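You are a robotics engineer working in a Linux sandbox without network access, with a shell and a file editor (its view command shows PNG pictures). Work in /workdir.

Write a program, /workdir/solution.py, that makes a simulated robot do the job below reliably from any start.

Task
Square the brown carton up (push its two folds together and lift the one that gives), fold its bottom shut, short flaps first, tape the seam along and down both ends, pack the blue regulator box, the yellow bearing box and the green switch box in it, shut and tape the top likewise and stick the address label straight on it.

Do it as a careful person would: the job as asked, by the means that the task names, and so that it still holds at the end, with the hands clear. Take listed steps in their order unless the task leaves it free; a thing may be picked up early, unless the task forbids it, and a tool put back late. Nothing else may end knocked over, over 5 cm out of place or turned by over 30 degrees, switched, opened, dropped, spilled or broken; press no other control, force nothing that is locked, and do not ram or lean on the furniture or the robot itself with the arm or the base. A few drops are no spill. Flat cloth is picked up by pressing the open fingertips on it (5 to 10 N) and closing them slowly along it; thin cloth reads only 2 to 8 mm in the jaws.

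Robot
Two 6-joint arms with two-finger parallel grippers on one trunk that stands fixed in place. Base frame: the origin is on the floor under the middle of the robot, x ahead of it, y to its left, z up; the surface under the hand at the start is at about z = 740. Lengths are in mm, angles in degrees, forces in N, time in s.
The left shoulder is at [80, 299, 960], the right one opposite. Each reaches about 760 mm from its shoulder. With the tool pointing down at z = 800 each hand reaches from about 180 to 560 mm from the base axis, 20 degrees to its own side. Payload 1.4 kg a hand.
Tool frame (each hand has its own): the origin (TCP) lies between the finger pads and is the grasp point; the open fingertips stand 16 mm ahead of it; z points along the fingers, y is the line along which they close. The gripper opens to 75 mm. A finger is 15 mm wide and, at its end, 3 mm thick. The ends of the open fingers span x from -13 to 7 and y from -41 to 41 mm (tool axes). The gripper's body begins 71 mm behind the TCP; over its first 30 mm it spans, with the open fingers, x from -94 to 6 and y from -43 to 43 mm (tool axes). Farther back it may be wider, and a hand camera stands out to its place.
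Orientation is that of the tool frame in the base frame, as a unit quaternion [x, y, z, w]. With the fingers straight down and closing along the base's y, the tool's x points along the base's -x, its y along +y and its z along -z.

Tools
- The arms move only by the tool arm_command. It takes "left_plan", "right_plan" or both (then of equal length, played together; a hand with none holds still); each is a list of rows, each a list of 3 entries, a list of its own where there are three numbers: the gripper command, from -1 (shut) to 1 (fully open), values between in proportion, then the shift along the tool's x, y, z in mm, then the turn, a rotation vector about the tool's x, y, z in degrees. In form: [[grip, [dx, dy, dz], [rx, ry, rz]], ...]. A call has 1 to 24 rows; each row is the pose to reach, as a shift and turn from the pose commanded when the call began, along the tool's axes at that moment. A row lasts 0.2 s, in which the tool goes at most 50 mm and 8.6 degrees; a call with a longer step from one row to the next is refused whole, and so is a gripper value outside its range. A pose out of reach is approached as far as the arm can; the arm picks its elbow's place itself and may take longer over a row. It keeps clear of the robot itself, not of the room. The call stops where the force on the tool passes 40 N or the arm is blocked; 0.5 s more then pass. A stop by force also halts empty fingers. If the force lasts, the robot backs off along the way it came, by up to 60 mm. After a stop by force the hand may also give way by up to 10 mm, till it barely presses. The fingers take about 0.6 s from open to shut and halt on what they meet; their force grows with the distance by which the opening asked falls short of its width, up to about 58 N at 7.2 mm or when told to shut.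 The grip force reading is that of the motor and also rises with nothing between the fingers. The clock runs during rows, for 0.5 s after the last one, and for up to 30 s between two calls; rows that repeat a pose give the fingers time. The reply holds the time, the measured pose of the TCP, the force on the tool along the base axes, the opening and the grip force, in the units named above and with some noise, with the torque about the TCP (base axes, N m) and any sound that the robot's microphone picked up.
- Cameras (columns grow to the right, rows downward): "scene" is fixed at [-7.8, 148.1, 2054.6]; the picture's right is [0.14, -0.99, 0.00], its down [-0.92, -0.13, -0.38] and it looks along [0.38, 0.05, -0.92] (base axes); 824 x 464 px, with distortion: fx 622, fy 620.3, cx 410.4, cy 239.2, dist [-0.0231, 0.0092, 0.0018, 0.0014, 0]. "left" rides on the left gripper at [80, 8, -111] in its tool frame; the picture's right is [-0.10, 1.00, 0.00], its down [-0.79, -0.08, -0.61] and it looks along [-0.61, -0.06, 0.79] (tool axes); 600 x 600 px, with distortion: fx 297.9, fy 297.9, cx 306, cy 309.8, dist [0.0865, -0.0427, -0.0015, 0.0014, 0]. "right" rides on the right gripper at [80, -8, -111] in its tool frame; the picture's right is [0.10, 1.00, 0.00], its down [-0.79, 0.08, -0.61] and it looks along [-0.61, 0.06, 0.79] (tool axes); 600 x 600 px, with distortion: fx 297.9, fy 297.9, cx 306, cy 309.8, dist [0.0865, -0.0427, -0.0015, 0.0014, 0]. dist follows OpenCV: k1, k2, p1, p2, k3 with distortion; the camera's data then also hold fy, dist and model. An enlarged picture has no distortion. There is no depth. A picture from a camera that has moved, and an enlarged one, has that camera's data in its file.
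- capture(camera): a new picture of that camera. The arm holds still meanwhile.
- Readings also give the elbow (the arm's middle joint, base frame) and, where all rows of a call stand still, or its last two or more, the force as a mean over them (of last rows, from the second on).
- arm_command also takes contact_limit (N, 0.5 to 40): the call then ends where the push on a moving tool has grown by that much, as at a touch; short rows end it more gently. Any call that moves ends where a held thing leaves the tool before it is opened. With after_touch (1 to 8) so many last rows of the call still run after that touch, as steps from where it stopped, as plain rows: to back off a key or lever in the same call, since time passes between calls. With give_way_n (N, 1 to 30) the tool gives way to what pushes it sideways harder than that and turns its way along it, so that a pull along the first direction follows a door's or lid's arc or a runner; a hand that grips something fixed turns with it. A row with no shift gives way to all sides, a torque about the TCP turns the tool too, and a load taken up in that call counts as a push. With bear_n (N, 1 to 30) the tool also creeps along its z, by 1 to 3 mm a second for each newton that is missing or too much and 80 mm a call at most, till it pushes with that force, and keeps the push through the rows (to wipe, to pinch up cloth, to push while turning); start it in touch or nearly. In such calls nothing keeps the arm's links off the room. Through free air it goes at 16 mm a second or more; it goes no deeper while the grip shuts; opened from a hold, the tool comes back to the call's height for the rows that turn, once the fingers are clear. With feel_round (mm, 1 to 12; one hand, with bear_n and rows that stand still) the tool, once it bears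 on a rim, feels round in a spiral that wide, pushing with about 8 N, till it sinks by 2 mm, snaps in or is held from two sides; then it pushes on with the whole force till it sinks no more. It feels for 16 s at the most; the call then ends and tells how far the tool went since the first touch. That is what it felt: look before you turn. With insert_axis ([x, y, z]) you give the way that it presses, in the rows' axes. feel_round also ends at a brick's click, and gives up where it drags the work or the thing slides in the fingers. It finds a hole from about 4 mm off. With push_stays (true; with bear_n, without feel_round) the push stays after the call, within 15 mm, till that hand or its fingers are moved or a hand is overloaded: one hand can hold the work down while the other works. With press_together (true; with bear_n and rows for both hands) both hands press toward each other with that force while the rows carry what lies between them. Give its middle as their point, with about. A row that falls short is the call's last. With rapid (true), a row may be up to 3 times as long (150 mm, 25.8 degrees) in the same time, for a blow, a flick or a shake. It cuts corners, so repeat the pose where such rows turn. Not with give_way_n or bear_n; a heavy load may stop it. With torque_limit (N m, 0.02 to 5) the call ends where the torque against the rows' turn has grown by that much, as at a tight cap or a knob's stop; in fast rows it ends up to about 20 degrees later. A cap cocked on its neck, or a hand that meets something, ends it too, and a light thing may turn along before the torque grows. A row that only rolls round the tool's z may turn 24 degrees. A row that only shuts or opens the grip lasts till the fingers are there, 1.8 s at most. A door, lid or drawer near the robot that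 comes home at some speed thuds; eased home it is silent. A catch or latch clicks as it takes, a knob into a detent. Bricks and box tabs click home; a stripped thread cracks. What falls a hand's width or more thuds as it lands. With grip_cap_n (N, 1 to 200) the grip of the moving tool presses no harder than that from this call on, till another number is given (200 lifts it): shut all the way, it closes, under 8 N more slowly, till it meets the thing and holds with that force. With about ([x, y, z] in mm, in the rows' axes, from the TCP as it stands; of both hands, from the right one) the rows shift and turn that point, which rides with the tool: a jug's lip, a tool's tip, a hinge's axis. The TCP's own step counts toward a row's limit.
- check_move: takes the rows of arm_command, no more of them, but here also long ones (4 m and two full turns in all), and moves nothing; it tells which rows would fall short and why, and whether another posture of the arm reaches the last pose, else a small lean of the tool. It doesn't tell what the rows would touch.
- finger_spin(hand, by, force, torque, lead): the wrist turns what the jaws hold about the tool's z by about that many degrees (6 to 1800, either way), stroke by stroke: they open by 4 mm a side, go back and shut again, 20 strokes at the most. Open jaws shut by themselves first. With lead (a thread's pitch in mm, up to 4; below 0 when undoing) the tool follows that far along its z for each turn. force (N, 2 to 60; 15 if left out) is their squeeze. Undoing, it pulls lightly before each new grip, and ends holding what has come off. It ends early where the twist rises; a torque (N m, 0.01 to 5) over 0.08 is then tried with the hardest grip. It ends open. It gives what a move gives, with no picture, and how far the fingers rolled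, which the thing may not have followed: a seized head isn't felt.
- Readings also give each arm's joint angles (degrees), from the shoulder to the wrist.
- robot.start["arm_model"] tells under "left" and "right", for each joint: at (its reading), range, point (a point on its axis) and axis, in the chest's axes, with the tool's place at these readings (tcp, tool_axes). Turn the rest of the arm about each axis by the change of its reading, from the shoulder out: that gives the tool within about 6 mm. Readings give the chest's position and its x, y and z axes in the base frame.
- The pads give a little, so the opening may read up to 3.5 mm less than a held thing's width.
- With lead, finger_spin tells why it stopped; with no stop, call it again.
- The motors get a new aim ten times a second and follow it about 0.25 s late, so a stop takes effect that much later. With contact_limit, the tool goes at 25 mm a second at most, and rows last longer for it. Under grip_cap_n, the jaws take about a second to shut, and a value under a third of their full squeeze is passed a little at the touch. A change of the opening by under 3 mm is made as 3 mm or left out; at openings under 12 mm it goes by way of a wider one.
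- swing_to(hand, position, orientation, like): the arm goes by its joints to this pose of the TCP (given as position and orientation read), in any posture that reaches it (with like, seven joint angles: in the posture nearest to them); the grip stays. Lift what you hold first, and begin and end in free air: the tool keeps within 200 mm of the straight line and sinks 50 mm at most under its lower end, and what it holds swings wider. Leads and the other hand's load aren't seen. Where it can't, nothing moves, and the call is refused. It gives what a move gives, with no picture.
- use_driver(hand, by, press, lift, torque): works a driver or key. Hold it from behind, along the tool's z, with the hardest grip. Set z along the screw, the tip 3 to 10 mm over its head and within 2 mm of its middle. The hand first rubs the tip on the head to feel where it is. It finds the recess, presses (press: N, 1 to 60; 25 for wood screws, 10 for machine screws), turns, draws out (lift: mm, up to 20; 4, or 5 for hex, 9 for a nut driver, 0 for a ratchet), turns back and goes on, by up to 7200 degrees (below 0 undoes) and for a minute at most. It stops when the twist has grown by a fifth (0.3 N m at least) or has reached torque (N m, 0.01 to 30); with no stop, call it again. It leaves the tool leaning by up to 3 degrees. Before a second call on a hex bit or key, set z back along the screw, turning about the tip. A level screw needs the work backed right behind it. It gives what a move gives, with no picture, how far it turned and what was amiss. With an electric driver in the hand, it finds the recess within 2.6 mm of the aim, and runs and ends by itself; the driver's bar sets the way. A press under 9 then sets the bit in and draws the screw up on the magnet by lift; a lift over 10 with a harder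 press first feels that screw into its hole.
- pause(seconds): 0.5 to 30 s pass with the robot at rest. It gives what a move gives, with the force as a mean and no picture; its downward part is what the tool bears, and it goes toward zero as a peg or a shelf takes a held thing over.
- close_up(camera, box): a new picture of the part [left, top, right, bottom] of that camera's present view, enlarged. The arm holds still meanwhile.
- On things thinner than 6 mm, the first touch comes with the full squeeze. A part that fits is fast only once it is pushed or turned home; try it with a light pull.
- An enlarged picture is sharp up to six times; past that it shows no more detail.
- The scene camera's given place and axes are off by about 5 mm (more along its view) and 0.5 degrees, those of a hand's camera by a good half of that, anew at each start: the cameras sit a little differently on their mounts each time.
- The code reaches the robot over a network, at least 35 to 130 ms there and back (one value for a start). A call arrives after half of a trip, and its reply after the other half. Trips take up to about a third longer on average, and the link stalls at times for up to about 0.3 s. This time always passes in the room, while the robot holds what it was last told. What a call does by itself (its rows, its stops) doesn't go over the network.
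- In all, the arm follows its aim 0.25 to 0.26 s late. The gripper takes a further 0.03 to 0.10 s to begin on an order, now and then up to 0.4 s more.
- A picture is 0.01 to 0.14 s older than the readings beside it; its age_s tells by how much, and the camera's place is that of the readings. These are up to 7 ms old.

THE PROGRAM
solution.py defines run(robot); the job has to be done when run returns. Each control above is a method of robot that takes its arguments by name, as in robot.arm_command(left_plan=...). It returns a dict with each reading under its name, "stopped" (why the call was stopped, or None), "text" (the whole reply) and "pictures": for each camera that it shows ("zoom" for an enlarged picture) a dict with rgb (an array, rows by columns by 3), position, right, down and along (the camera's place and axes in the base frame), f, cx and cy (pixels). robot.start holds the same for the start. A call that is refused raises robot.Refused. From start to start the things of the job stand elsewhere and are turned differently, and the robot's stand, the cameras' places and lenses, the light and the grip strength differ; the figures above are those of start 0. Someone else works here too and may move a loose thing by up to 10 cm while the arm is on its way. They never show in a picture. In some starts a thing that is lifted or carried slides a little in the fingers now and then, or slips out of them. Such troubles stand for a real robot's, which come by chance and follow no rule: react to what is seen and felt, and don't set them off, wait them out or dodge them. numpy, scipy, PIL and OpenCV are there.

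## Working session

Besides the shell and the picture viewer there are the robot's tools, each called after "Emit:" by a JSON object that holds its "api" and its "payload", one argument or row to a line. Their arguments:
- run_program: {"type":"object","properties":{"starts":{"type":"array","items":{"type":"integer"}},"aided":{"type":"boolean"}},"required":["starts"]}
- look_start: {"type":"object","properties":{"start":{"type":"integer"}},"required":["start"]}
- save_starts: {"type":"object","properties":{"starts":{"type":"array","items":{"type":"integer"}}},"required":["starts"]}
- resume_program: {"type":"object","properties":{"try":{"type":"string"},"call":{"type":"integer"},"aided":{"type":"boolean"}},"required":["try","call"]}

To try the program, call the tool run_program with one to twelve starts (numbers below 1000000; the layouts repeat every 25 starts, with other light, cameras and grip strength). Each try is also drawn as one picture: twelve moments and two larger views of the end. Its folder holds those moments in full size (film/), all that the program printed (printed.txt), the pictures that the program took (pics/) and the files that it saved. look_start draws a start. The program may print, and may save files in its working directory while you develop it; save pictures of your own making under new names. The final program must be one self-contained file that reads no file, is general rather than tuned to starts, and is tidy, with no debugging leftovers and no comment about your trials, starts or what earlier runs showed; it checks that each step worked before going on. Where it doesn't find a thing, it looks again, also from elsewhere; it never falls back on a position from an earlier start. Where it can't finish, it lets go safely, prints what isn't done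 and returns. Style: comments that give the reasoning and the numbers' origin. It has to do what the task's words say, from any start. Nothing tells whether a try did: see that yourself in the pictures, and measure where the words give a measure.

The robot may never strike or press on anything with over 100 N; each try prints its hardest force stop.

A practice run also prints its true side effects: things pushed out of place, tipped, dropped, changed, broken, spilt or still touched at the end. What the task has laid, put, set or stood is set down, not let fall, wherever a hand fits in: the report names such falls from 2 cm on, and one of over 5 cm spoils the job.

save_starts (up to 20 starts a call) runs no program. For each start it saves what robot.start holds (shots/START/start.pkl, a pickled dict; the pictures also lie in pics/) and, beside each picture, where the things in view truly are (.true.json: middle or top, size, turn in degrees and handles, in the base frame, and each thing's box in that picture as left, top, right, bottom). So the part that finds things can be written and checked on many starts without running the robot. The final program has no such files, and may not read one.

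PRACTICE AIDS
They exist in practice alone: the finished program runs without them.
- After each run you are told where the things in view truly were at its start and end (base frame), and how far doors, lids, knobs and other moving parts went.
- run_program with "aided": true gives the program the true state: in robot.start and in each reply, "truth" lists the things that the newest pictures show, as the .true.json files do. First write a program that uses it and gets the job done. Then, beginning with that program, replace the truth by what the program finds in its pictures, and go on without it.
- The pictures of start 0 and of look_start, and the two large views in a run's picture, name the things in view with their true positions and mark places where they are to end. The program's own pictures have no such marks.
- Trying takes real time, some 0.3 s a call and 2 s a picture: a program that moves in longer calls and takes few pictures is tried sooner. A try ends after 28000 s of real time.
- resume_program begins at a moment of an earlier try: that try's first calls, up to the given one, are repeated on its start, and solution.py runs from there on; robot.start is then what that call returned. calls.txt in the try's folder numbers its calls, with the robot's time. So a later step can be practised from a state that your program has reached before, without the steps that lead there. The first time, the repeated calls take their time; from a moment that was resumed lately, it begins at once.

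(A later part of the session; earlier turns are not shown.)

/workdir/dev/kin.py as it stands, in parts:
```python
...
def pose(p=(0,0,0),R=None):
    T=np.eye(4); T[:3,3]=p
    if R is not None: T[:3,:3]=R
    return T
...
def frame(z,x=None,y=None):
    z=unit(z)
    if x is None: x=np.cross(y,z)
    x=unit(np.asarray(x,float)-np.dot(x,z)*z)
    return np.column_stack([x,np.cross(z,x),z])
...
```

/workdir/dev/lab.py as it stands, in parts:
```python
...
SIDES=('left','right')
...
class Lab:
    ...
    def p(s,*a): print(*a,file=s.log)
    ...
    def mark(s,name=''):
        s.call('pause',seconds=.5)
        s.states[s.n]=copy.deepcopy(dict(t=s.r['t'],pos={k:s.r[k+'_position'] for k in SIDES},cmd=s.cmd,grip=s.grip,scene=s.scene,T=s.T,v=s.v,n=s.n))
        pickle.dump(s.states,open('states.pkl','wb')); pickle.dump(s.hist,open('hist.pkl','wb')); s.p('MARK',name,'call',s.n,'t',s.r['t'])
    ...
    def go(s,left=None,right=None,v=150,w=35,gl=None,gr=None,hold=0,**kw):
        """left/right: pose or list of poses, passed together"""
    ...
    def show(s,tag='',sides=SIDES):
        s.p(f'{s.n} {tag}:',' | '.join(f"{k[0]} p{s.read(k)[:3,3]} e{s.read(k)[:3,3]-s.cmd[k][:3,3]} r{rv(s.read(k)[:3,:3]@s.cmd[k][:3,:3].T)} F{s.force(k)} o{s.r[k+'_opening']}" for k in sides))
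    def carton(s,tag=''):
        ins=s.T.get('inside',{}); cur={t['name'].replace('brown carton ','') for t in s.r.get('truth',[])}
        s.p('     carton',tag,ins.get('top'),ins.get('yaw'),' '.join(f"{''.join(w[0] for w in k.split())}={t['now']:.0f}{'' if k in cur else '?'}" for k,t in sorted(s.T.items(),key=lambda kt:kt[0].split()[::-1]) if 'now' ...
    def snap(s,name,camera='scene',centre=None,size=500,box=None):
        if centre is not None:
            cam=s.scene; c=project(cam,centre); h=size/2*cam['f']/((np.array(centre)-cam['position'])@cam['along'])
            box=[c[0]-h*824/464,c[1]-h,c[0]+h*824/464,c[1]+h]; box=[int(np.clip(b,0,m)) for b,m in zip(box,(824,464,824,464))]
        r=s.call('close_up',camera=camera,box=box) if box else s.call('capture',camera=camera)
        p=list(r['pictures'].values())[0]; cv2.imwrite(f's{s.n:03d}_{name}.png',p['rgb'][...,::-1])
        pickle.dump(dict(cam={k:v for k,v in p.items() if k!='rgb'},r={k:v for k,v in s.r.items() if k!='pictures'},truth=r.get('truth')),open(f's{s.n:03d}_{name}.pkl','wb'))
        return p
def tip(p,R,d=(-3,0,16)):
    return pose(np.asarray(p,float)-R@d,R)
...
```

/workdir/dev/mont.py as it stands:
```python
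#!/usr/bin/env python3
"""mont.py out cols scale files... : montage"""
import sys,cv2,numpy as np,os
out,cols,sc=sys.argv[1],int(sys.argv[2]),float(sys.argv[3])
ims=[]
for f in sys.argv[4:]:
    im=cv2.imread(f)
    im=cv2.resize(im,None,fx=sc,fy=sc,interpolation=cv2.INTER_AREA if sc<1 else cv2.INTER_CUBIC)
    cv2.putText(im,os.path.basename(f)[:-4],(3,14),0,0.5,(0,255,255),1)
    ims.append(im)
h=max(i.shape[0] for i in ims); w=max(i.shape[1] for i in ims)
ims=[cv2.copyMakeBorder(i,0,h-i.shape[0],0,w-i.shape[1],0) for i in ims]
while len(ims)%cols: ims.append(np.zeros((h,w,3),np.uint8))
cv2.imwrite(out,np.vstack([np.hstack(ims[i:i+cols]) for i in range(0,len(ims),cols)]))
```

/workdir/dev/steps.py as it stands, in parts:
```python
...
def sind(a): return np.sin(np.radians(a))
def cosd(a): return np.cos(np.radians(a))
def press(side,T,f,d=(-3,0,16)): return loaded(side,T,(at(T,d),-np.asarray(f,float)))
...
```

```bash
cd /workdir && ls dev runs
```

```text
dev:
__pycache__
head.py
kin.py
lab.py
last.sh
mont.py
overview.py
steps.py
t_cal.py
t_cal2.py
t_g.py
t_kin.py
t_stiff.py
t_tape_kin.py
t_turn.py
topview.py

runs:
002_start1
004_start0
005_start0
006_start0
007_start0
008_start0
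008_start11
009_start0
010_start0
011_start0
012_start0
013_start0
014_start0
015_start0
016_start0
017_start0
018_start0
019_start0
020_start0
021_start0
022_start0
023_start0
024_start0
025_start0
```

```bash
cd /workdir && cat dev/kin.py dev/lab.py
```

```text
import numpy as np
from scipy.spatial.transform import Rotation as Rot
def unit(v):
    v=np.asarray(v,float); return v/np.linalg.norm(v)
def rot(axis,deg): return Rot.from_rotvec(unit(axis)*np.radians(deg)).as_matrix()
def rv(R): return np.degrees(Rot.from_matrix(R).as_rotvec())
def pose(p=(0,0,0),R=None):
    T=np.eye(4); T[:3,3]=p
    if R is not None: T[:3,:3]=R
    return T
def inv(T):
    return pose(-T[:3,:3].T@T[:3,3],T[:3,:3].T)
def at(T,p): return np.asarray(p,float)@T[:3,:3].T+T[:3,3]
def frame(z,x=None,y=None):
    z=unit(z)
    if x is None: x=np.cross(y,z)
    x=unit(np.asarray(x,float)-np.dot(x,z)*z)
    return np.column_stack([x,np.cross(z,x),z])
X,Y,Z=np.eye(3)
DOWN=frame(-Z,-X)
def blend(A,B,t):
    return pose(A[:3,3]*(1-t)+B[:3,3]*t, Rot.from_rotvec(np.radians(rv(B[:3,:3]@A[:3,:3].T))*t).as_matrix()@A[:3,:3])
L1,L2,OFF,L3,TZ,TX=264.0,252.2,13.76,74.0,166.0,44.3
LO=np.array([-148,-88,2,-88,2,-118.]); HI=np.array([173,118,175,88,178,118.])
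def base(side): return np.array([60.,300 if side=='left' else -300,960])
def fk(side,q,pts=False):
    """q: six joint readings"""
    s=-1 if side=='left' else 1
    Rz=rot(Z,s*q[0]); u=Rz[:,0]
    d=lambda a: u*np.sin(np.radians(a))+Z*np.cos(np.radians(a))
    S=base(side)+20*u; E=S+L1*d(q[1]); P=E+L2*d(q[1]+q[2]-OFF); a=q[1]+q[2]+q[3]; W=P+L3*d(a)
    R=Rz@rot(Y,a)@rot(X,-s*-1*(q[4]-90))@rot(Z,s*q[5])
    T=pose(W+R@[TX,0,TZ],R)
    return (T,S,E,P,W) if pts else T
def ik(side,T):
    s=-1 if side=='left' else 1
    R=T[:3,:3]; W=T[:3,3]-R@[TX,0,TZ]-base(side)
    az=np.degrees(np.arctan2(W[1],W[0])); Rz=rot(Z,az); Rl=Rz.T@R; z=Rl[:,2]
    a=np.degrees(np.arctan2(z[0],z[2])); a=(a+30)%360-30
    b=-np.degrees(np.arcsin(np.clip(z[1],-1,1)))
    M=(rot(Y,a)@rot(X,b)).T@Rl; c=np.degrees(np.arctan2(M[1,0],M[0,0]))
    r=np.hypot(W[0],W[1])-20-L3*np.sin(np.radians(a)); h=W[2]-L3*np.cos(np.radians(a))
    D=np.hypot(r,h); ce=(D*D-L1*L1-L2*L2)/(2*L1*L2)
    if abs(ce)>1: return None
    e=np.arccos(ce); q2=np.degrees(np.arctan2(r,h)-np.arctan2(L2*np.sin(e),L1+L2*np.cos(e))); q4=np.degrees(e)+OFF
    return np.array([s*az,q2,q4,a-q2-q4,90+s*b,s*c])
def margin(side,T):
    q=ik(side,T)
    if q is None: return -99.
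    return float(min((q-LO).min(),(HI-q).min(),q[2]-OFF-10))
def jac(side,q):
    """6x6, per radian; rows: TCP velocity (m), angular velocity"""
    T=fk(side,q); J=np.zeros((6,6))
    for i in range(6):
        d=np.zeros(6); d[i]=.01; U=fk(side,q+d)
        J[:3,i]=(U[:3,3]-T[:3,3])/1000/np.radians(.01); J[3:,i]=rv(U[:3,:3]@T[:3,:3].T)/.01
    return J
STIFF=np.array([80,80,80,10,10,10.])
def loaded(side,T,*loads):
    """command that brings the tool to T under the outer loads (point, force)"""
    q=ik(side,T)
    if q is None: return T
    w=np.zeros(6)
    for p,f in loads: w+=np.r_[f,np.cross((np.asarray(p)-T[:3,3])/1000,f)]
    return fk(side,q-np.degrees(jac(side,q).T@w/STIFF))
"""dev harness for experiments"""
import pickle,os,copy,glob,cv2,re
from kin import *
np.set_printoptions(precision=1,suppress=True,linewidth=160)
SIDES=('left','right')
def project(cam,P):
    d=np.asarray(P,float)-cam['position']; z=d@cam['along']; x=d@cam['right']/z; y=d@cam['down']/z
    if 'dist' in cam:
        k1,k2,p1,p2,k3=cam['dist']; r2=x*x+y*y; k=1+r2*(k1+r2*(k2+r2*k3))
        x,y=x*k+2*p1*x*y+p2*(r2+2*x*x),y*k+p1*(r2+2*y*y)+2*p2*x*y
    return np.stack([cam['f']*x+cam['cx'],cam.get('fy',cam['f'])*y+cam['cy']],-1)
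def ray(cam,uv):
    uv=np.asarray(uv,float); K=np.array([[cam['f'],0,cam['cx']],[0,cam.get('fy',cam['f']),cam['cy']],[0,0,1.]])
    n=cv2.undistortPoints(uv.reshape(-1,1,2),K,np.asarray(cam.get('dist',np.zeros(5)),float)).reshape(uv.shape)
    return n[...,:1]*cam['right']+n[...,1:]*cam['down']+cam['along']
def on_plane(cam,uv,z):
    d=ray(cam,uv); return cam['position']+d*((z-cam['position'][2])/d[...,2:])
class Lab:
    def __init__(s,robot,resume=False):
        s.robot=robot; s.r=robot.start; s.n=0; s.v={}; s.log=open('log.txt','w',buffering=1); s.states={}; s.hist=[]
        if 'arm_model' in robot.start and robot.start['t']==0:
            s.cmd={k:s.read(k) for k in SIDES}; s.grip={k:1. for k in SIDES}
            s.scene={k:v for k,v in robot.start['pictures']['scene'].items() if k!='rgb'}; s.T={}
        else:
            key=(robot.start['t'],)
            for f in sorted(glob.glob('/workdir/runs/*/states.pkl'),reverse=True):
                st=pickle.load(open(f,'rb'))
                c=[v for v in st.values() if abs(v['t']-key[0])<.06 and all(np.linalg.norm(np.array(v['pos'][k])-robot.start[k+'_position'])<1 for k in SIDES)]
                if c: break
            c=c[-1]; s.cmd,s.grip,s.scene,s.T,s.v,s.n=c['cmd'],c['grip'],c['scene'],c['T'],c['v'],c['n']
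            s.p('resumed from',f,s.n)
        s.note(robot.start)
    def p(s,*a): print(*a,file=s.log)
    def note(s,r):
        for t in r.get('truth') or []: s.T[t['name'].replace('brown carton ','')]=t
    def read(s,k): return pose(s.r[k+'_position'],Rot.from_quat(s.r[k+'_orientation']).as_matrix())
    def force(s,k): return np.array(s.r.get(k+'_mean force',s.r[k+'_ft_force']))
    def q(s,k): return np.delete(s.r[k+'_joint angles'],2)
    def call(s,name,**kw):
        r=getattr(s.robot,name)(**kw); s.n+=1; s.note(r)
        if 'left_position' in r: s.r=r
        s.hist.append((s.n,name,kw,{k:v for k,v in r.items() if k!='pictures'},copy.deepcopy(s.cmd)))
        return r
    def mark(s,name=''):
        s.call('pause',seconds=.5)
        s.states[s.n]=copy.deepcopy(dict(t=s.r['t'],pos={k:s.r[k+'_position'] for k in SIDES},cmd=s.cmd,grip=s.grip,scene=s.scene,T=s.T,v=s.v,n=s.n))
        pickle.dump(s.states,open('states.pkl','wb')); pickle.dump(s.hist,open('hist.pkl','wb')); s.p('MARK',name,'call',s.n,'t',s.r['t'])
    def rows(s,paths,grips=None,**kw):
        """paths: side -> list of poses (one per row)"""
        n=max(len(p) for p in paths.values()); grips=grips or {}
        for i0 in range(0,n,24):
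            i1=min(n,i0+24); plan={}; start=copy.deepcopy(s.cmd); seg={}
            for k,P in paths.items():
                P=list(P)+[P[-1]]*(n-len(P)); seg[k]=P[i0:i1]; g=grips.get(k,s.grip[k]); g=list(np.broadcast_to(g,(n,)))[i0:i1]
                D=[inv(s.cmd[k])@T for T in seg[k]]
                plan[k+'_plan']=[[float(gi),[round(float(v),2) for v in d[:3,3]],[round(float(v),3) for v in rv(d[:3,:3])]] for gi,d in zip(g,D)]
                s.grip[k]=g[-1]
            r=s.call('arm_command',**plan,**kw)
            extra=[l for l in r['text'].split('\n') if not re.match(r'(left|right)_|t:|chest|stops so far|(left|right) joints allow',l)]
            if extra: s.p('   !!',s.n,' / '.join(extra)[:400])
            loose=r['stopped'] or any('out of reach' in l for l in extra) or 'bear_n' in kw or 'give_way_n' in kw
            for k in paths:
                s.cmd[k]=seg[k][-1]
                if loose:
                    P=[start[k]]+seg[k]; M=s.read(k)
                    if max(np.abs(p-P[0]).max() for p in P)<1e-6 and 'bear_n' not in kw: continue
                    c=[blend(a,b,t) for a,b in zip(P,P[1:]) for t in np.linspace(0,1,11)]
                    e=[np.linalg.norm(T[:3,3]-M[:3,3])+3*np.linalg.norm(rv(T[:3,:3]@M[:3,:3].T)) for T in c]
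                    s.cmd[k]=c[int(np.argmin(e))] if min(e)<20 and 'bear_n' not in kw else M
            if loose and (r['stopped'] or 'out of reach' in r['text']): return r['stopped'] or 'reach'
    def go(s,left=None,right=None,v=150,w=35,gl=None,gr=None,hold=0,**kw):
        """left/right: pose or list of poses, passed together"""
        way={k:([P] if isinstance(P,np.ndarray) else list(P)) for k,P in (('left',left),('right',right)) if P is not None}
        m=max(len(p) for p in way.values()); paths={k:[] for k in way}; cur=dict(s.cmd)
        for j in range(m):
            nxt={k:P[min(j,len(P)-1)] for k,P in way.items()}
            n=int(np.ceil(max(max(np.linalg.norm(nxt[k][:3,3]-cur[k][:3,3])/(v*.2),np.linalg.norm(rv(nxt[k][:3,:3]@cur[k][:3,:3].T))/(w*.2),1e-3) for k in way)))
            for k in way: paths[k]+=[blend(cur[k],nxt[k],(i+1)/n) for i in range(n)]
            cur.update(nxt)
        for k in way:
            paths[k]+=[paths[k][-1]]*hold
            mg=[margin(k,T) for T in paths[k]]
            if min(mg)<0: i=int(np.argmin(mg)); s.p('   margin',k,round(min(mg)),paths[k][i][:3,3],ik(k,paths[k][i]))
        return s.rows(paths,{k:g for k,g in (('left',gl),('right',gr)) if g is not None},**kw)
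    def jgo(s,left=None,right=None,w=35,**kw):
        """joint-space way"""
        way={k:P for k,P in (('left',left),('right',right)) if P is not None}
        a={k:ik(k,s.cmd[k]) for k in way}; b={k:ik(k,way[k]) for k in way}
        n=max(int(np.abs(a[k]-b[k]).max()/5)+1 for k in way)
        return s.go(**{k:[fk(k,a[k]+(b[k]-a[k])*(i+1)/n) for i in range(n-1)]+[way[k]] for k in way},v=220,w=40,**kw)
    def fingers(s,gl=None,gr=None,n=4,**kw):
        return s.rows({k:[s.cmd[k]]*n for k,g in (('left',gl),('right',gr)) if g is not None},{k:g for k,g in (('left',gl),('right',gr)) if g is not None},**kw)
    def shift(s,k,d,R=None):
        return pose(s.cmd[k][:3,3]+d,s.cmd[k][:3,:3] if R is None else R@s.cmd[k][:3,:3])
    def show(s,tag='',sides=SIDES):
        s.p(f'{s.n} {tag}:',' | '.join(f"{k[0]} p{s.read(k)[:3,3]} e{s.read(k)[:3,3]-s.cmd[k][:3,3]} r{rv(s.read(k)[:3,:3]@s.cmd[k][:3,:3].T)} F{s.force(k)} o{s.r[k+'_opening']}" for k in sides))
    def carton(s,tag=''):
        ins=s.T.get('inside',{}); cur={t['name'].replace('brown carton ','') for t in s.r.get('truth',[])}
        s.p('     carton',tag,ins.get('top'),ins.get('yaw'),' '.join(f"{''.join(w[0] for w in k.split())}={t['now']:.0f}{'' if k in cur else '?'}" for k,t in sorted(s.T.items(),key=lambda kt:kt[0].split()[::-1]) if 'now' in t))
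    def snap(s,name,camera='scene',centre=None,size=500,box=None):
        if centre is not None:
            cam=s.scene; c=project(cam,centre); h=size/2*cam['f']/((np.array(centre)-cam['position'])@cam['along'])
            box=[c[0]-h*824/464,c[1]-h,c[0]+h*824/464,c[1]+h]; box=[int(np.clip(b,0,m)) for b,m in zip(box,(824,464,824,464))]
        r=s.call('close_up',camera=camera,box=box) if box else s.call('capture',camera=camera)
        p=list(r['pictures'].values())[0]; cv2.imwrite(f's{s.n:03d}_{name}.png',p['rgb'][...,::-1])
        pickle.dump(dict(cam={k:v for k,v in p.items() if k!='rgb'},r={k:v for k,v in s.r.items() if k!='pictures'},truth=r.get('truth')),open(f's{s.n:03d}_{name}.pkl','wb'))
        return p
def tip(p,R,d=(-3,0,16)):
    return pose(np.asarray(p,float)-R@d,R)
ROLLER=np.array([141.5,-50.5,0])
def gunpose(p,t,lam):
    l=np.radians(lam); gx=-(np.sin(l)*t+np.cos(l)*Z); R=frame(np.cross(Z,t),gx)
    return pose(p-R@ROLLER,R)
def grasp(flip,x=-60,z=0,al=0): return pose((x,-17,z),rot(Y,-al)@frame(-Z,X if flip else -X))
def settle(s,side,T,n=2,**kw):
    s.go(**{side:T},**kw)
    for i in range(n):
        M=s.read(side); s.go(**{side:pose(s.cmd[side][:3,3]+T[:3,3]-M[:3,3],T[:3,:3]@M[:3,:3].T@s.cmd[side][:3,:3])})
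def camT(side):
    s=1 if side=='left' else -1
    al=unit([-.61,-.06*s,.79]); return pose([80,8*s,-111],frame(al,[-.10*s,1,0]))
def look(side,eye,target,zmin=775,pref=None):
    """tool pose with the camera at eye looking at target; best margin, TCP above zmin"""
    best=None
    for roll in range(0,360,10):
        R=frame(np.array(target,float)-eye,np.cross(np.array(target,float)-eye,Z)+1e-6*X)@rot(Z,roll)
        T=pose(eye,R)@inv(camT(side)); m=min(margin(side,T),15)
        if at(T,[[0,41,16],[0,-41,16],[-94,0,-68]])[:,2].min()<zmin: continue
        m-=abs((roll-(180 if pref is None else pref)+180)%360-180)*.02
        if best is None or m>best[0]: best=(m,T,roll)
    return best[1]
```

```bash
cd /workdir && cat dev/steps.py dev/t_turn.py dev/last.sh solution.py
```

```text
from lab import *
TZ0=740.; FWD=rot(Y,-20)@DOWN
def sind(a): return np.sin(np.radians(a))
def cosd(a): return np.cos(np.radians(a))
def press(side,T,f,d=(-3,0,16)): return loaded(side,T,(at(T,d),-np.asarray(f,float)))
def held(G,H,*loads): return loaded('right',G@H,(at(G,(20,0,0)),-4.7*Z),*loads)
def park_gun(s):
    g=s.T['red tape gun']; G=pose(g['centre'],rot(Z,g['yaw'])); s.v['gun0']=G; H=grasp(0,-58,-3); up=pose((0,0,60))
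    s.go(right=up@G@H,gr=0.2); settle(s,'right',G@H,1); s.fingers(gr=-1)
    G2=pose((430,-470,769),rot(Z,-90))
    s.go(right=[held(pose((0,0,30))@G,H),held(pose((0,0,30))@G2,H),held(G2,H),G2@H],v=120); s.fingers(gr=0.2); s.go(right=up@up@G2@H)
    s.v['park']=G2
def flat_pose(s):
    t=s.T['inside']; R=rot(Z,t['yaw']+90); return pose(np.r_[t['top'][:2],TZ0]+R@[45,0,0],R)
def drag(s,F,F2):
    pts={'left':(0,35,11),'right':(0,-170,14)}; Rs={'left':rot(X,-15)@DOWN,'right':rot(X,15)@DOWN}
    def P(F,dz,f): return {k:press(k,tip(at(F,pts[k])+dz*Z,F[:3,:3]@Rs[k]),-f*Z) for k in SIDES}
    s.go(**P(F,70,0),gl=-1,gr=-1); s.go(**P(F,0,5),v=70); s.show('on')
    s.go(**P(F2,0,5),v=60,w=15); s.show('dragged'); s.go(**P(F2,70,0))
def vpose(F,th,de,g=15):
    """right hand astride the right fold at wall angle th, pointing de below level"""
    r=np.array([-120-170*cosd(th),2+170*sind(th)+(8 if th<10 else 0)*(1-th/10)]); n=np.array([sind(de),cosd(de)]); m=np.array([-sind(th),-cosd(th)]); t=3
    A=[[0,1],m if th>de else -n]; b=[r[1]+t-g*n[1],(t+m@r+g*m@n) if th>de else (t-n@r-g)]
    c=np.linalg.solve(A,b); return F@tip((0,c[0],c[1]),rot(X,90-de)@FWD)
def peek(s,tag,sides=('right',)):
    s.show(tag,sides); s.call('capture',camera='scene'); s.carton()
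def square(s,F):
    Rf=F[:3,:3]
    L=lambda a=45,dy=0,dz=0: F@tip((0,127+dy,dz),rot(X,-a)@DOWN)
    Lp=lambda P,a=45: press('left',L(a),Rf@(-.7*P*Y-6*Z))
    R=lambda dy,dz,a=8: F@tip((0,-290+dy,dz+2),rot(X,a)@FWD)
    s.go(left=[L(dz=70),L(dz=18)],right=[R(-22,70),R(-22,18)],gr=-1,gl=-1); s.go(left=L(dz=-16),right=R(-22,-6),v=30)
    s.go(right=[R(-22,-2),R(12,-2)],v=30)
    def lifted(h,P):
        d=unit([0,410,-h]); return dict(right=press('right',R(410*(1-d[1])+2,h),Rf@(P*d),d=(-3,0,10)),left=Lp(P))
    s.go(**lifted(40,5),v=40); s.go(**lifted(80,6),v=40)
    for P in (10,13,16,20):
        s.go(**lifted(80,P),v=30); peek(s,f'P{P}')
        if s.T['left wall']['now']>10: break
    def arc(th,P):
        c=np.array([0,170*(1-cosd(th)),170*sind(th)]); d=unit([0,410-c[1],-c[2]])
        return press('right',R(c[1]+2,c[2]-np.interp(th,[30,80],[0,14]),np.interp(th,[30,80],[8,-8])),Rf@(P*d),d=(-3,0,10))
    for ths in ([40,55],[70,85],[95,105]):
        s.go(right=[arc(t,5) for t in ths],left=Lp(4,50),v=50); peek(s,f'{ths[-1]}')
    s.go(right=[arc(t,0) for t in (90,75,60,45,35)]+[R(-5,150)],v=80); peek(s,'rest')
    s.mark('opened')
def overfold(s,F,th0):
    Rf=F[:3,:3]
    def force(th): return np.interp(th,[0,30,60,90,130],[4,4,5,3,0])*Y-np.interp(th,[0,30,60,90,120,150],[0,1,3,6,4,3])*Z
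    def V(th,f=1): return press('right',vpose(F,th,np.interp(th,[90,150],[64,77]),30),f*Rf@force(th))
    s.go(right=pose((0,-20,35))@V(th0,0),gr=0.6); s.go(right=[pose((0,-15,0))@V(th0,0),V(th0,0),V(th0+5,1)],v=50)
    s.go(right=[V(t) for t in np.linspace(th0+10,95,5)],v=50); peek(s,'V95')
    L=lambda a=45,dy=0,dz=0: F@tip((0,127+dy,dz),rot(X,-a)@DOWN)
    s.go(left=[L(50,25,10),L(30,130,130)])
    return V
from steps import *
def hand(side,beta,flat,psi):
    sg=1 if side=='right' else -1
    z=np.array([0,sg*sind(beta),-cosd(beta)]); x=np.array([0,sg*cosd(beta),sind(beta)])*flat
    R=rot(Y,psi)@frame(z,x); return R
def T(side,c,beta,flat,psi):
    sg=1 if side=='right' else -1
    return tip(np.array(c)-sg*124*Y,hand(side,beta,flat,psi))
for flat in (1,-1):
  for beta in (40,50,60,70):
    for y0 in (0,60):
      out=[]
      for x,z in ((400,828),(450,828),(450,880),(450,930),(400,900),(500,900)):
        ok=[psi for psi in range(-100,100,5) if min(margin(k,T(k,(x,y0,z),beta,flat,psi)) for k in SIDES)>4]
        out.append(f"{x},{z}:{(ok[0],ok[-1]) if ok else None}")
      print(flat,beta,y0,*out)
#!/bin/bash
# last.sh [cols scale]: log and montage of the newest run
rm -f /workdir/tmp/m.png; d=$(ls -d /workdir/runs/* | tail -1); echo $d; cat $d/log.txt | sed "s# .bf=-\?0?\?##g; s# .tf=-\?0?\?##g" | cut -c1-300; tail -5 $d/printed.txt
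ls $d/s[0-9]*.png >/dev/null 2>&1 && /workdir/dev/mont.py /workdir/tmp/m.png ${1:-3} ${2:-0.6} $d/s[0-9]*.png
import sys; sys.path.insert(0,'/workdir/dev')
from steps import *
def run(robot):
    s=Lab(robot); F=s.v['F']
    square(s,F); F=s.v['F']=flat_pose(s)
    V=overfold(s,F,s.T['left wall']['now']); s.mark('V')
    for ths in ([110,125],[135],[142],[146],[149],[152],[155]):
        s.go(right=[V(t) for t in ths],v=40); peek(s,f"{ths[-1]} {at(s.read('right'),(-3,30,16))}")
        if s.T['left wall']['now']>149.5: break
    s.snap('over',centre=at(F,(0,0,80)),size=350); F2=flat_pose(s); D=pose(F2[:3,3]-F[:3,3])
    W=[D@V(t,0) for t in (135,120,105,90)]+[D@pose((0,-40,60))@V(85,0)]
    if s.go(right=W,v=60): s.go(right=W[-1],v=60)
    s.snap('free',centre=at(F,(0,0,80)),size=350); s.carton()
    s.mark('squared')
```

View /workdir/start0/pics/000_scene.png

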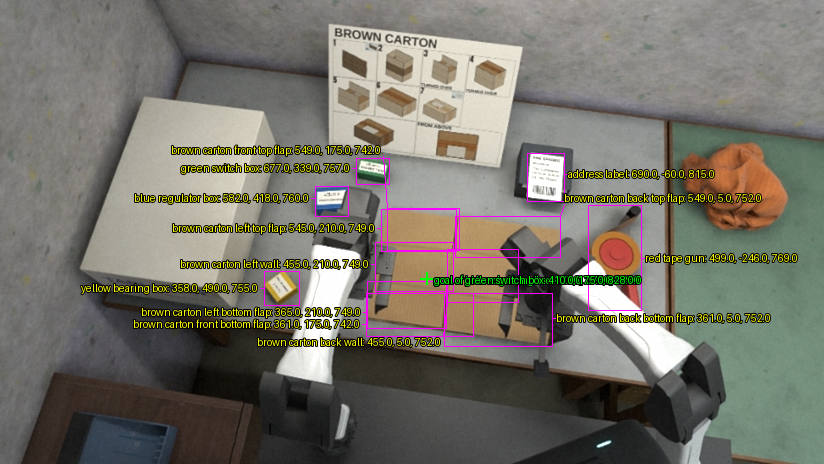

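```bash
cd /workdir && ls runs/025_start0 && cat runs/025_start0/log.txt | tail -30 && cat shots/0/pics/000_scene.true.json | head -c 6000
```

```text
calls.txt
film
film.png
hist.pkl
log.txt
pics
printed.txt
s056_over.pkl
s056_over.png
s059_free.pkl
s059_free.png
solution.py
states.pkl
25 P20: r p[ 418.3 -190.3  832.4] e[  7.3 -75.5 -21.9] r[-16.5  -0.3  -6.8] F[  1.1 -16.    0.7] o0.0
     carton  [393.0, 106.0, 848.0] -92.0 bbf=0 fbf=0 lbf=0 btf=0 ftf=0 ltf=0 bw=178 lw=2
27 55: r p[ 417.6 -170.2  887.8] e[ -5.4 -57.4   0. ] r[-11.5   1.3  -2.9] F[ -5.9 -13.5   1.4] o0.0
     carton  [394.0, 123.0, 861.0] -92.0 bbf=0 fbf=0 lbf=0 btf=0 ftf=0 ltf=0 bw=178 lw=2
29 85: r p[422.9 -41.1 911.8] e[ -0.9 -14.1   6.6] r[-2.1 -0.1 -0. ] F[-4.3 -6.   1.4] o0.0
     carton  [390.0, 88.0, 830.0] -91.0 bbf=0 fbf=0 lbf=0 rbf=-0? btf=0 ftf=0 ltf=0 bw=93 lw=87
31 105: r p[423.9  21.9 902.1] e[ 0.7 -8.7  4.9] r[-1.2 -0.  -0.3] F[-1.5 -1.8  0.7] o0.0
     carton  [391.0, 88.0, 830.0] -91.0 bbf=0 fbf=0 lbf=0 rbf=-0 btf=0 ftf=0 ltf=0 bw=70 lw=110 rw=110?
33 rest: r p[ 418.5 -219.6  901. ] e[-3.  -1.1 -4.9] r[-0.2  0.9 -0.4] F[ 0.1  0.3 -1.6] o0.0
     carton  [390.0, 89.0, 828.0] -91.0 bbf=0 fbf=0 lbf=0 rbf=-0 btf=0 ftf=0 ltf=0 bw=141 lw=39 rw=39
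MARK opened call 35 t 53.0
38 V95: r p[420.7   6.9 918.5] e[10.6  8.8 25.7] r[ 4.  -3.4 -0.1] F[-2.3 -1.9  5.2] o60.1
     carton  [391.0, 88.0, 830.0] -91.0 bbf=0 fbf=0 lbf=0 rbf=-0 btf=0 ftf=1 ltf=0 bw=84 lw=96 rw=96?
MARK V call 41 t 64.0
42 125 [431.8 113.8 888.8]: r p[423.4  80.8 891.6] e[ 6.5 14.4 22.8] r[ 4.9 -1.8  0.5] F[-0.4  0.7  3.3] o59.8
     carton  [391.0, 89.0, 828.0] -91.0 bbf=0 fbf=0 lbf=0 rbf=-0 btf=0 ftf=1 ltf=0 bw=54 lw=126 rw=126
44 135 [431.4 130.7 871.4]: r p[423.   97.9 875.6] e[ 4.9 12.7 24. ] r[ 4.8 -1.4  0.4] F[-0.7 -0.5  4.2] o59.8
     carton  [391.0, 87.0, 828.0] -91.0 bbf=0 fbf=0 lbf=0 rbf=-0 btf=0 ftf=1 ltf=0 rtf=-0? bw=45 lw=135 rw=135
46 142 [434.6 139.3 870.7]: r p[426.1 106.6 875.5] e[ 7.1  9.  37.4] r[ 4.8 -2.2  0.4] F[-6.8 -8.1  6.4] o59.5
     carton  [396.0, 94.0, 828.0] -91.0 bbf=0 fbf=0 lbf=0 rbf=-0 btf=0 ftf=1 ltf=0 rtf=-0 bw=45 lw=135 rw=135
48 146 [438.9 148.1 870.4]: r p[430.2 115.4 875.1] e[10.8 11.8 45.4] r[ 5.6 -2.6  0.3] F[-6.2 -9.5  8.1] o59.5
     carton  [400.0, 102.0, 828.0] -91.0 bbf=0 fbf=0 lbf=0 rbf=-0 btf=0 ftf=1 ltf=0 rtf=-0? bw=45 lw=135 rw=135
50 149 [439.5 149.4 870.1]: r p[430.8 116.8 875.1] e[11.1  9.3 52. ] r[ 5.5 -2.5  0.2] F[-7.  -9.9 10. ] o59.5
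     carton  [401.0, 103.0, 828.0] -91.0 bbf=0 fbf=0 lbf=0 rbf=-0 btf=0 ftf=1 ltf=0 rtf=-0? bw=45 lw=135 rw=135
52 152 [441.8 152.2 870. ]: r p[433.  119.6 874.8] e[13.3 10.1 59.1] r[ 6.  -2.8  0.2] F[-6.  -8.4 13.1] o59.5
     carton  [404.0, 105.0, 828.0] -91.0 bbf=0 fbf=0 lbf=0 rbf=-0 btf=0 ftf=1 ltf=0 rtf=-0? bw=45 lw=135 rw=135
54 155 [442.  152.5 869.6]: r p[433.2 119.9 874.4] e[13.6 10.1 66.7] r[ 5.9 -2.8  0.2] F[-1.  -4.6 15.3] o59.5
     carton  [404.0, 105.0, 828.0] -91.0 bbf=0 fbf=0 lbf=0 rbf=-0 btf=0 ftf=1 ltf=0 rtf=-0? bw=45 lw=135 rw=135
     carton  [405.0, 103.0, 828.0] -91.0 bbf=0 fbf=0 lbf=0 rbf=-0 btf=0 ftf=1 ltf=0 rtf=-0? bw=89 lw=91 rw=91
MARK squared call 60 t 80.9
{"time_s": 0.0, "things": [{"name": "blue regulator box", "centre": [582.0, 418.0, 760.0], "size": [75.0, 55.0, 40.0], "yaw": 102.0, "tilt": 0, "foot_top_z": [740.0, 780.0], "box": [315, 186, 348, 216]}, {"name": "brown carton inside", "top": [410.0, 175.0, 828.0], "size": [228.0, 158.0], "yaw": -90.0}, {"name": "yellow bearing box", "centre": [358.0, 490.0, 755.0], "size": [52.0, 52.0, 30.0], "yaw": -133.0, "tilt": 0, "foot_top_z": [740.0, 770.0], "box": [264, 271, 299, 305]}, {"name": "green switch box", "centre": [677.0, 339.0, 757.0], "size": [70.0, 40.0, 34.0], "yaw": 87.0, "tilt": 0, "foot_top_z": [740.0, 774.0], "box": [356, 158, 389, 184]}, {"name": "address label", "centre": [690.0, -60.0, 815.0], "size": [76.0, 114.0, 0.0], "yaw": -90.0, "tilt": 0, "foot_top_z": [814.0, 816.0], "box": [527, 153, 564, 201]}, {"name": "brown carton back bottom flap", "centre": [361.0, 5.0, 752.0], "handles": [[326.0, -34.0, 752.0]], "moves": "turns", "axis": [0.0, -1.0, 0.0], "pivot": [404.0, 5.0, 752.0], "now": 0.0, "shut_open": [90.0, 0.0], "box": [444, 293, 552, 346]}, {"name": "brown carton back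 wall", "centre": [455.0, 5.0, 752.0], "moves": "turns", "axis": [-1.0, 0.0, 0.0], "pivot": [455.0, -115.0, 750.0], "now": 178.0, "shut_open": [90.0, 0.0], "box": [447, 249, 518, 302]}, {"name": "brown carton left bottom flap", "centre": [365.0, 210.0, 749.0], "handles": [[330.0, 183.0, 750.0]], "moves": "turns", "axis": [0.0, -1.0, 0.03], "pivot": [408.0, 210.0, 749.0], "now": 0.0, "shut_open": [90.0, 0.0], "box": [367, 281, 446, 328]}, {"name": "brown carton front bottom flap", "centre": [361.0, 175.0, 742.0], "handles": [[326.0, 214.0, 742.0]], "moves": "turns", "axis": [0.0, 1.0, 0.0], "pivot": [404.0, 175.0, 742.0], "now": 0.0, "shut_open": [90.0, 0.0], "box": [366, 293, 473, 336]}, {"name": "brown carton left wall", "centre": [455.0, 210.0, 749.0], "moves": "turns", "axis": [-1.0, 0.0, 0.0], "pivot": [455.0, 125.0, 750.0], "now": 2.0, "shut_open": [90.0, 0.0], "box": [375, 242, 453, 291]}, {"name": "brown carton back top flap", "centre": [549.0, 5.0, 752.0], "handles": [[584.0, 5.0, 752.0]], "moves": "turns", "axis": [0.0, 1.0, 0.0], "pivot": [506.0, 5.0, 752.0], "now": 0.0, "shut_open": [90.0, 0.0], "box": [455, 216, 560, 257]}, {"name": "red tape gun", "centre": [499.0, -246.0, 769.0], "size": [307.0, 125.0, 58.0], "yaw": 10.0, "tilt": 0, "foot_top_z": [740.0, 798.0], "handles": [[410.0, -279.0, 769.0]], "box": [588, 205, 641, 310]}, {"name": "brown carton left top flap", "centre": [545.0, 210.0, 749.0], "handles": [[580.0, 210.0, 749.0]], "moves": "turns", "axis": [0.0, 1.0, -0.03], "pivot": [502.0, 210.0, 749.0], "now": 0.0, "shut_open": [90.0, 0.0], "box": [381, 209, 456, 251]}, {"name": "brown carton front top flap", "centre": [549.0, 175.0, 742.0], "handles": [[584.0, 175.0, 742.0]], "moves": "turns", "axis": [0.0, -1.0, 0.0], "pivot": [506.0, 175.0, 742.0],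 "now": 0.0, "shut_open": [90.0, 0.0], "box": [387, 208, 459, 250]}]}
```

View /workdir/runs/025_start0/s059_free.png

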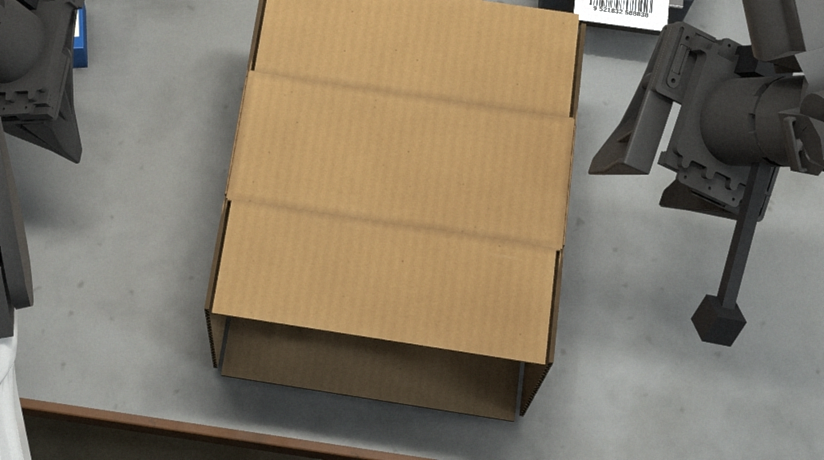

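```bash
cd /workdir && cat >> dev/steps.py <<'EOF'
def sq_hand(side,beta,psi):
    sg=1 if side=='right' else -1
    return rot(Y,psi)@frame([0,sg*sind(beta),-cosd(beta)],[0,sg*cosd(beta),sind(beta)])
def squeeze(K,psi,gap,f,beta=55,dz=0):
    out={}
    for k,sg in (('left',-1),('right',1)):
        T=pose((0,0,dz))@K@tip((0,-sg*(123.5+gap),0),sq_hand(k,beta,psi),(7,0,16))
        out[k]=press(k,T,K[:3,1]*sg*f,(7,0,16))
    return out
def both(L): return {k:[d[k] for d in L] for k in SIDES}
EOF
cat > solution.py <<'EOF'
import sys; sys.path.insert(0,'/workdir/dev')
from steps import *
def run(robot):
    s=Lab(robot); K=pose((449,103,828),rot(Z,-1)); p0=-62
    s.go(**both([squeeze(K,p0,40,0,dz=120),squeeze(K,p0,25,0)]),gl=1,gr=1); s.show('beside')
    s.go(**both([squeeze(K,p0,0,0),squeeze(K,p0,0,6)]),v=40); s.show('squeezed'); s.snap('sq',centre=K[:3,3],size=450); s.carton()
    def Kt(t):
        h=136*sind(t)+88*cosd(t)+14
        return pose(np.r_[K[:2,3]+(np.array([430,30])-K[:2,3])*t/90,740+h],rot(Z,-1+t/90)@rot(Y,t))
    s.go(**both([squeeze(Kt(t),p0,0,6) for t in (0,15,30,45)]),v=70,w=25); s.show('45'); s.snap('45',centre=K[:3,3],size=450); s.carton()
    s.go(**both([squeeze(Kt(t),p0,0,6) for t in (60,75,90)]),v=70,w=25); s.show('90'); s.snap('90',centre=K[:3,3],size=450); s.carton()
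    K=pose((430,30,876),rot(Y,90))
    s.go(**squeeze(K,p0,0,6,dz=-6),v=30); s.show('down')
    s.go(**both([squeeze(K,p0,0,0),squeeze(K,p0,30,0)]),v=40); s.snap('free',centre=K[:3,3],size=450); s.carton()
    s.p([t for t in s.r['truth'] if 'carton' in t['name']] if 'truth' in s.r else s.T)
    s.mark('standing')
EOF
```

```text
(no output)
```

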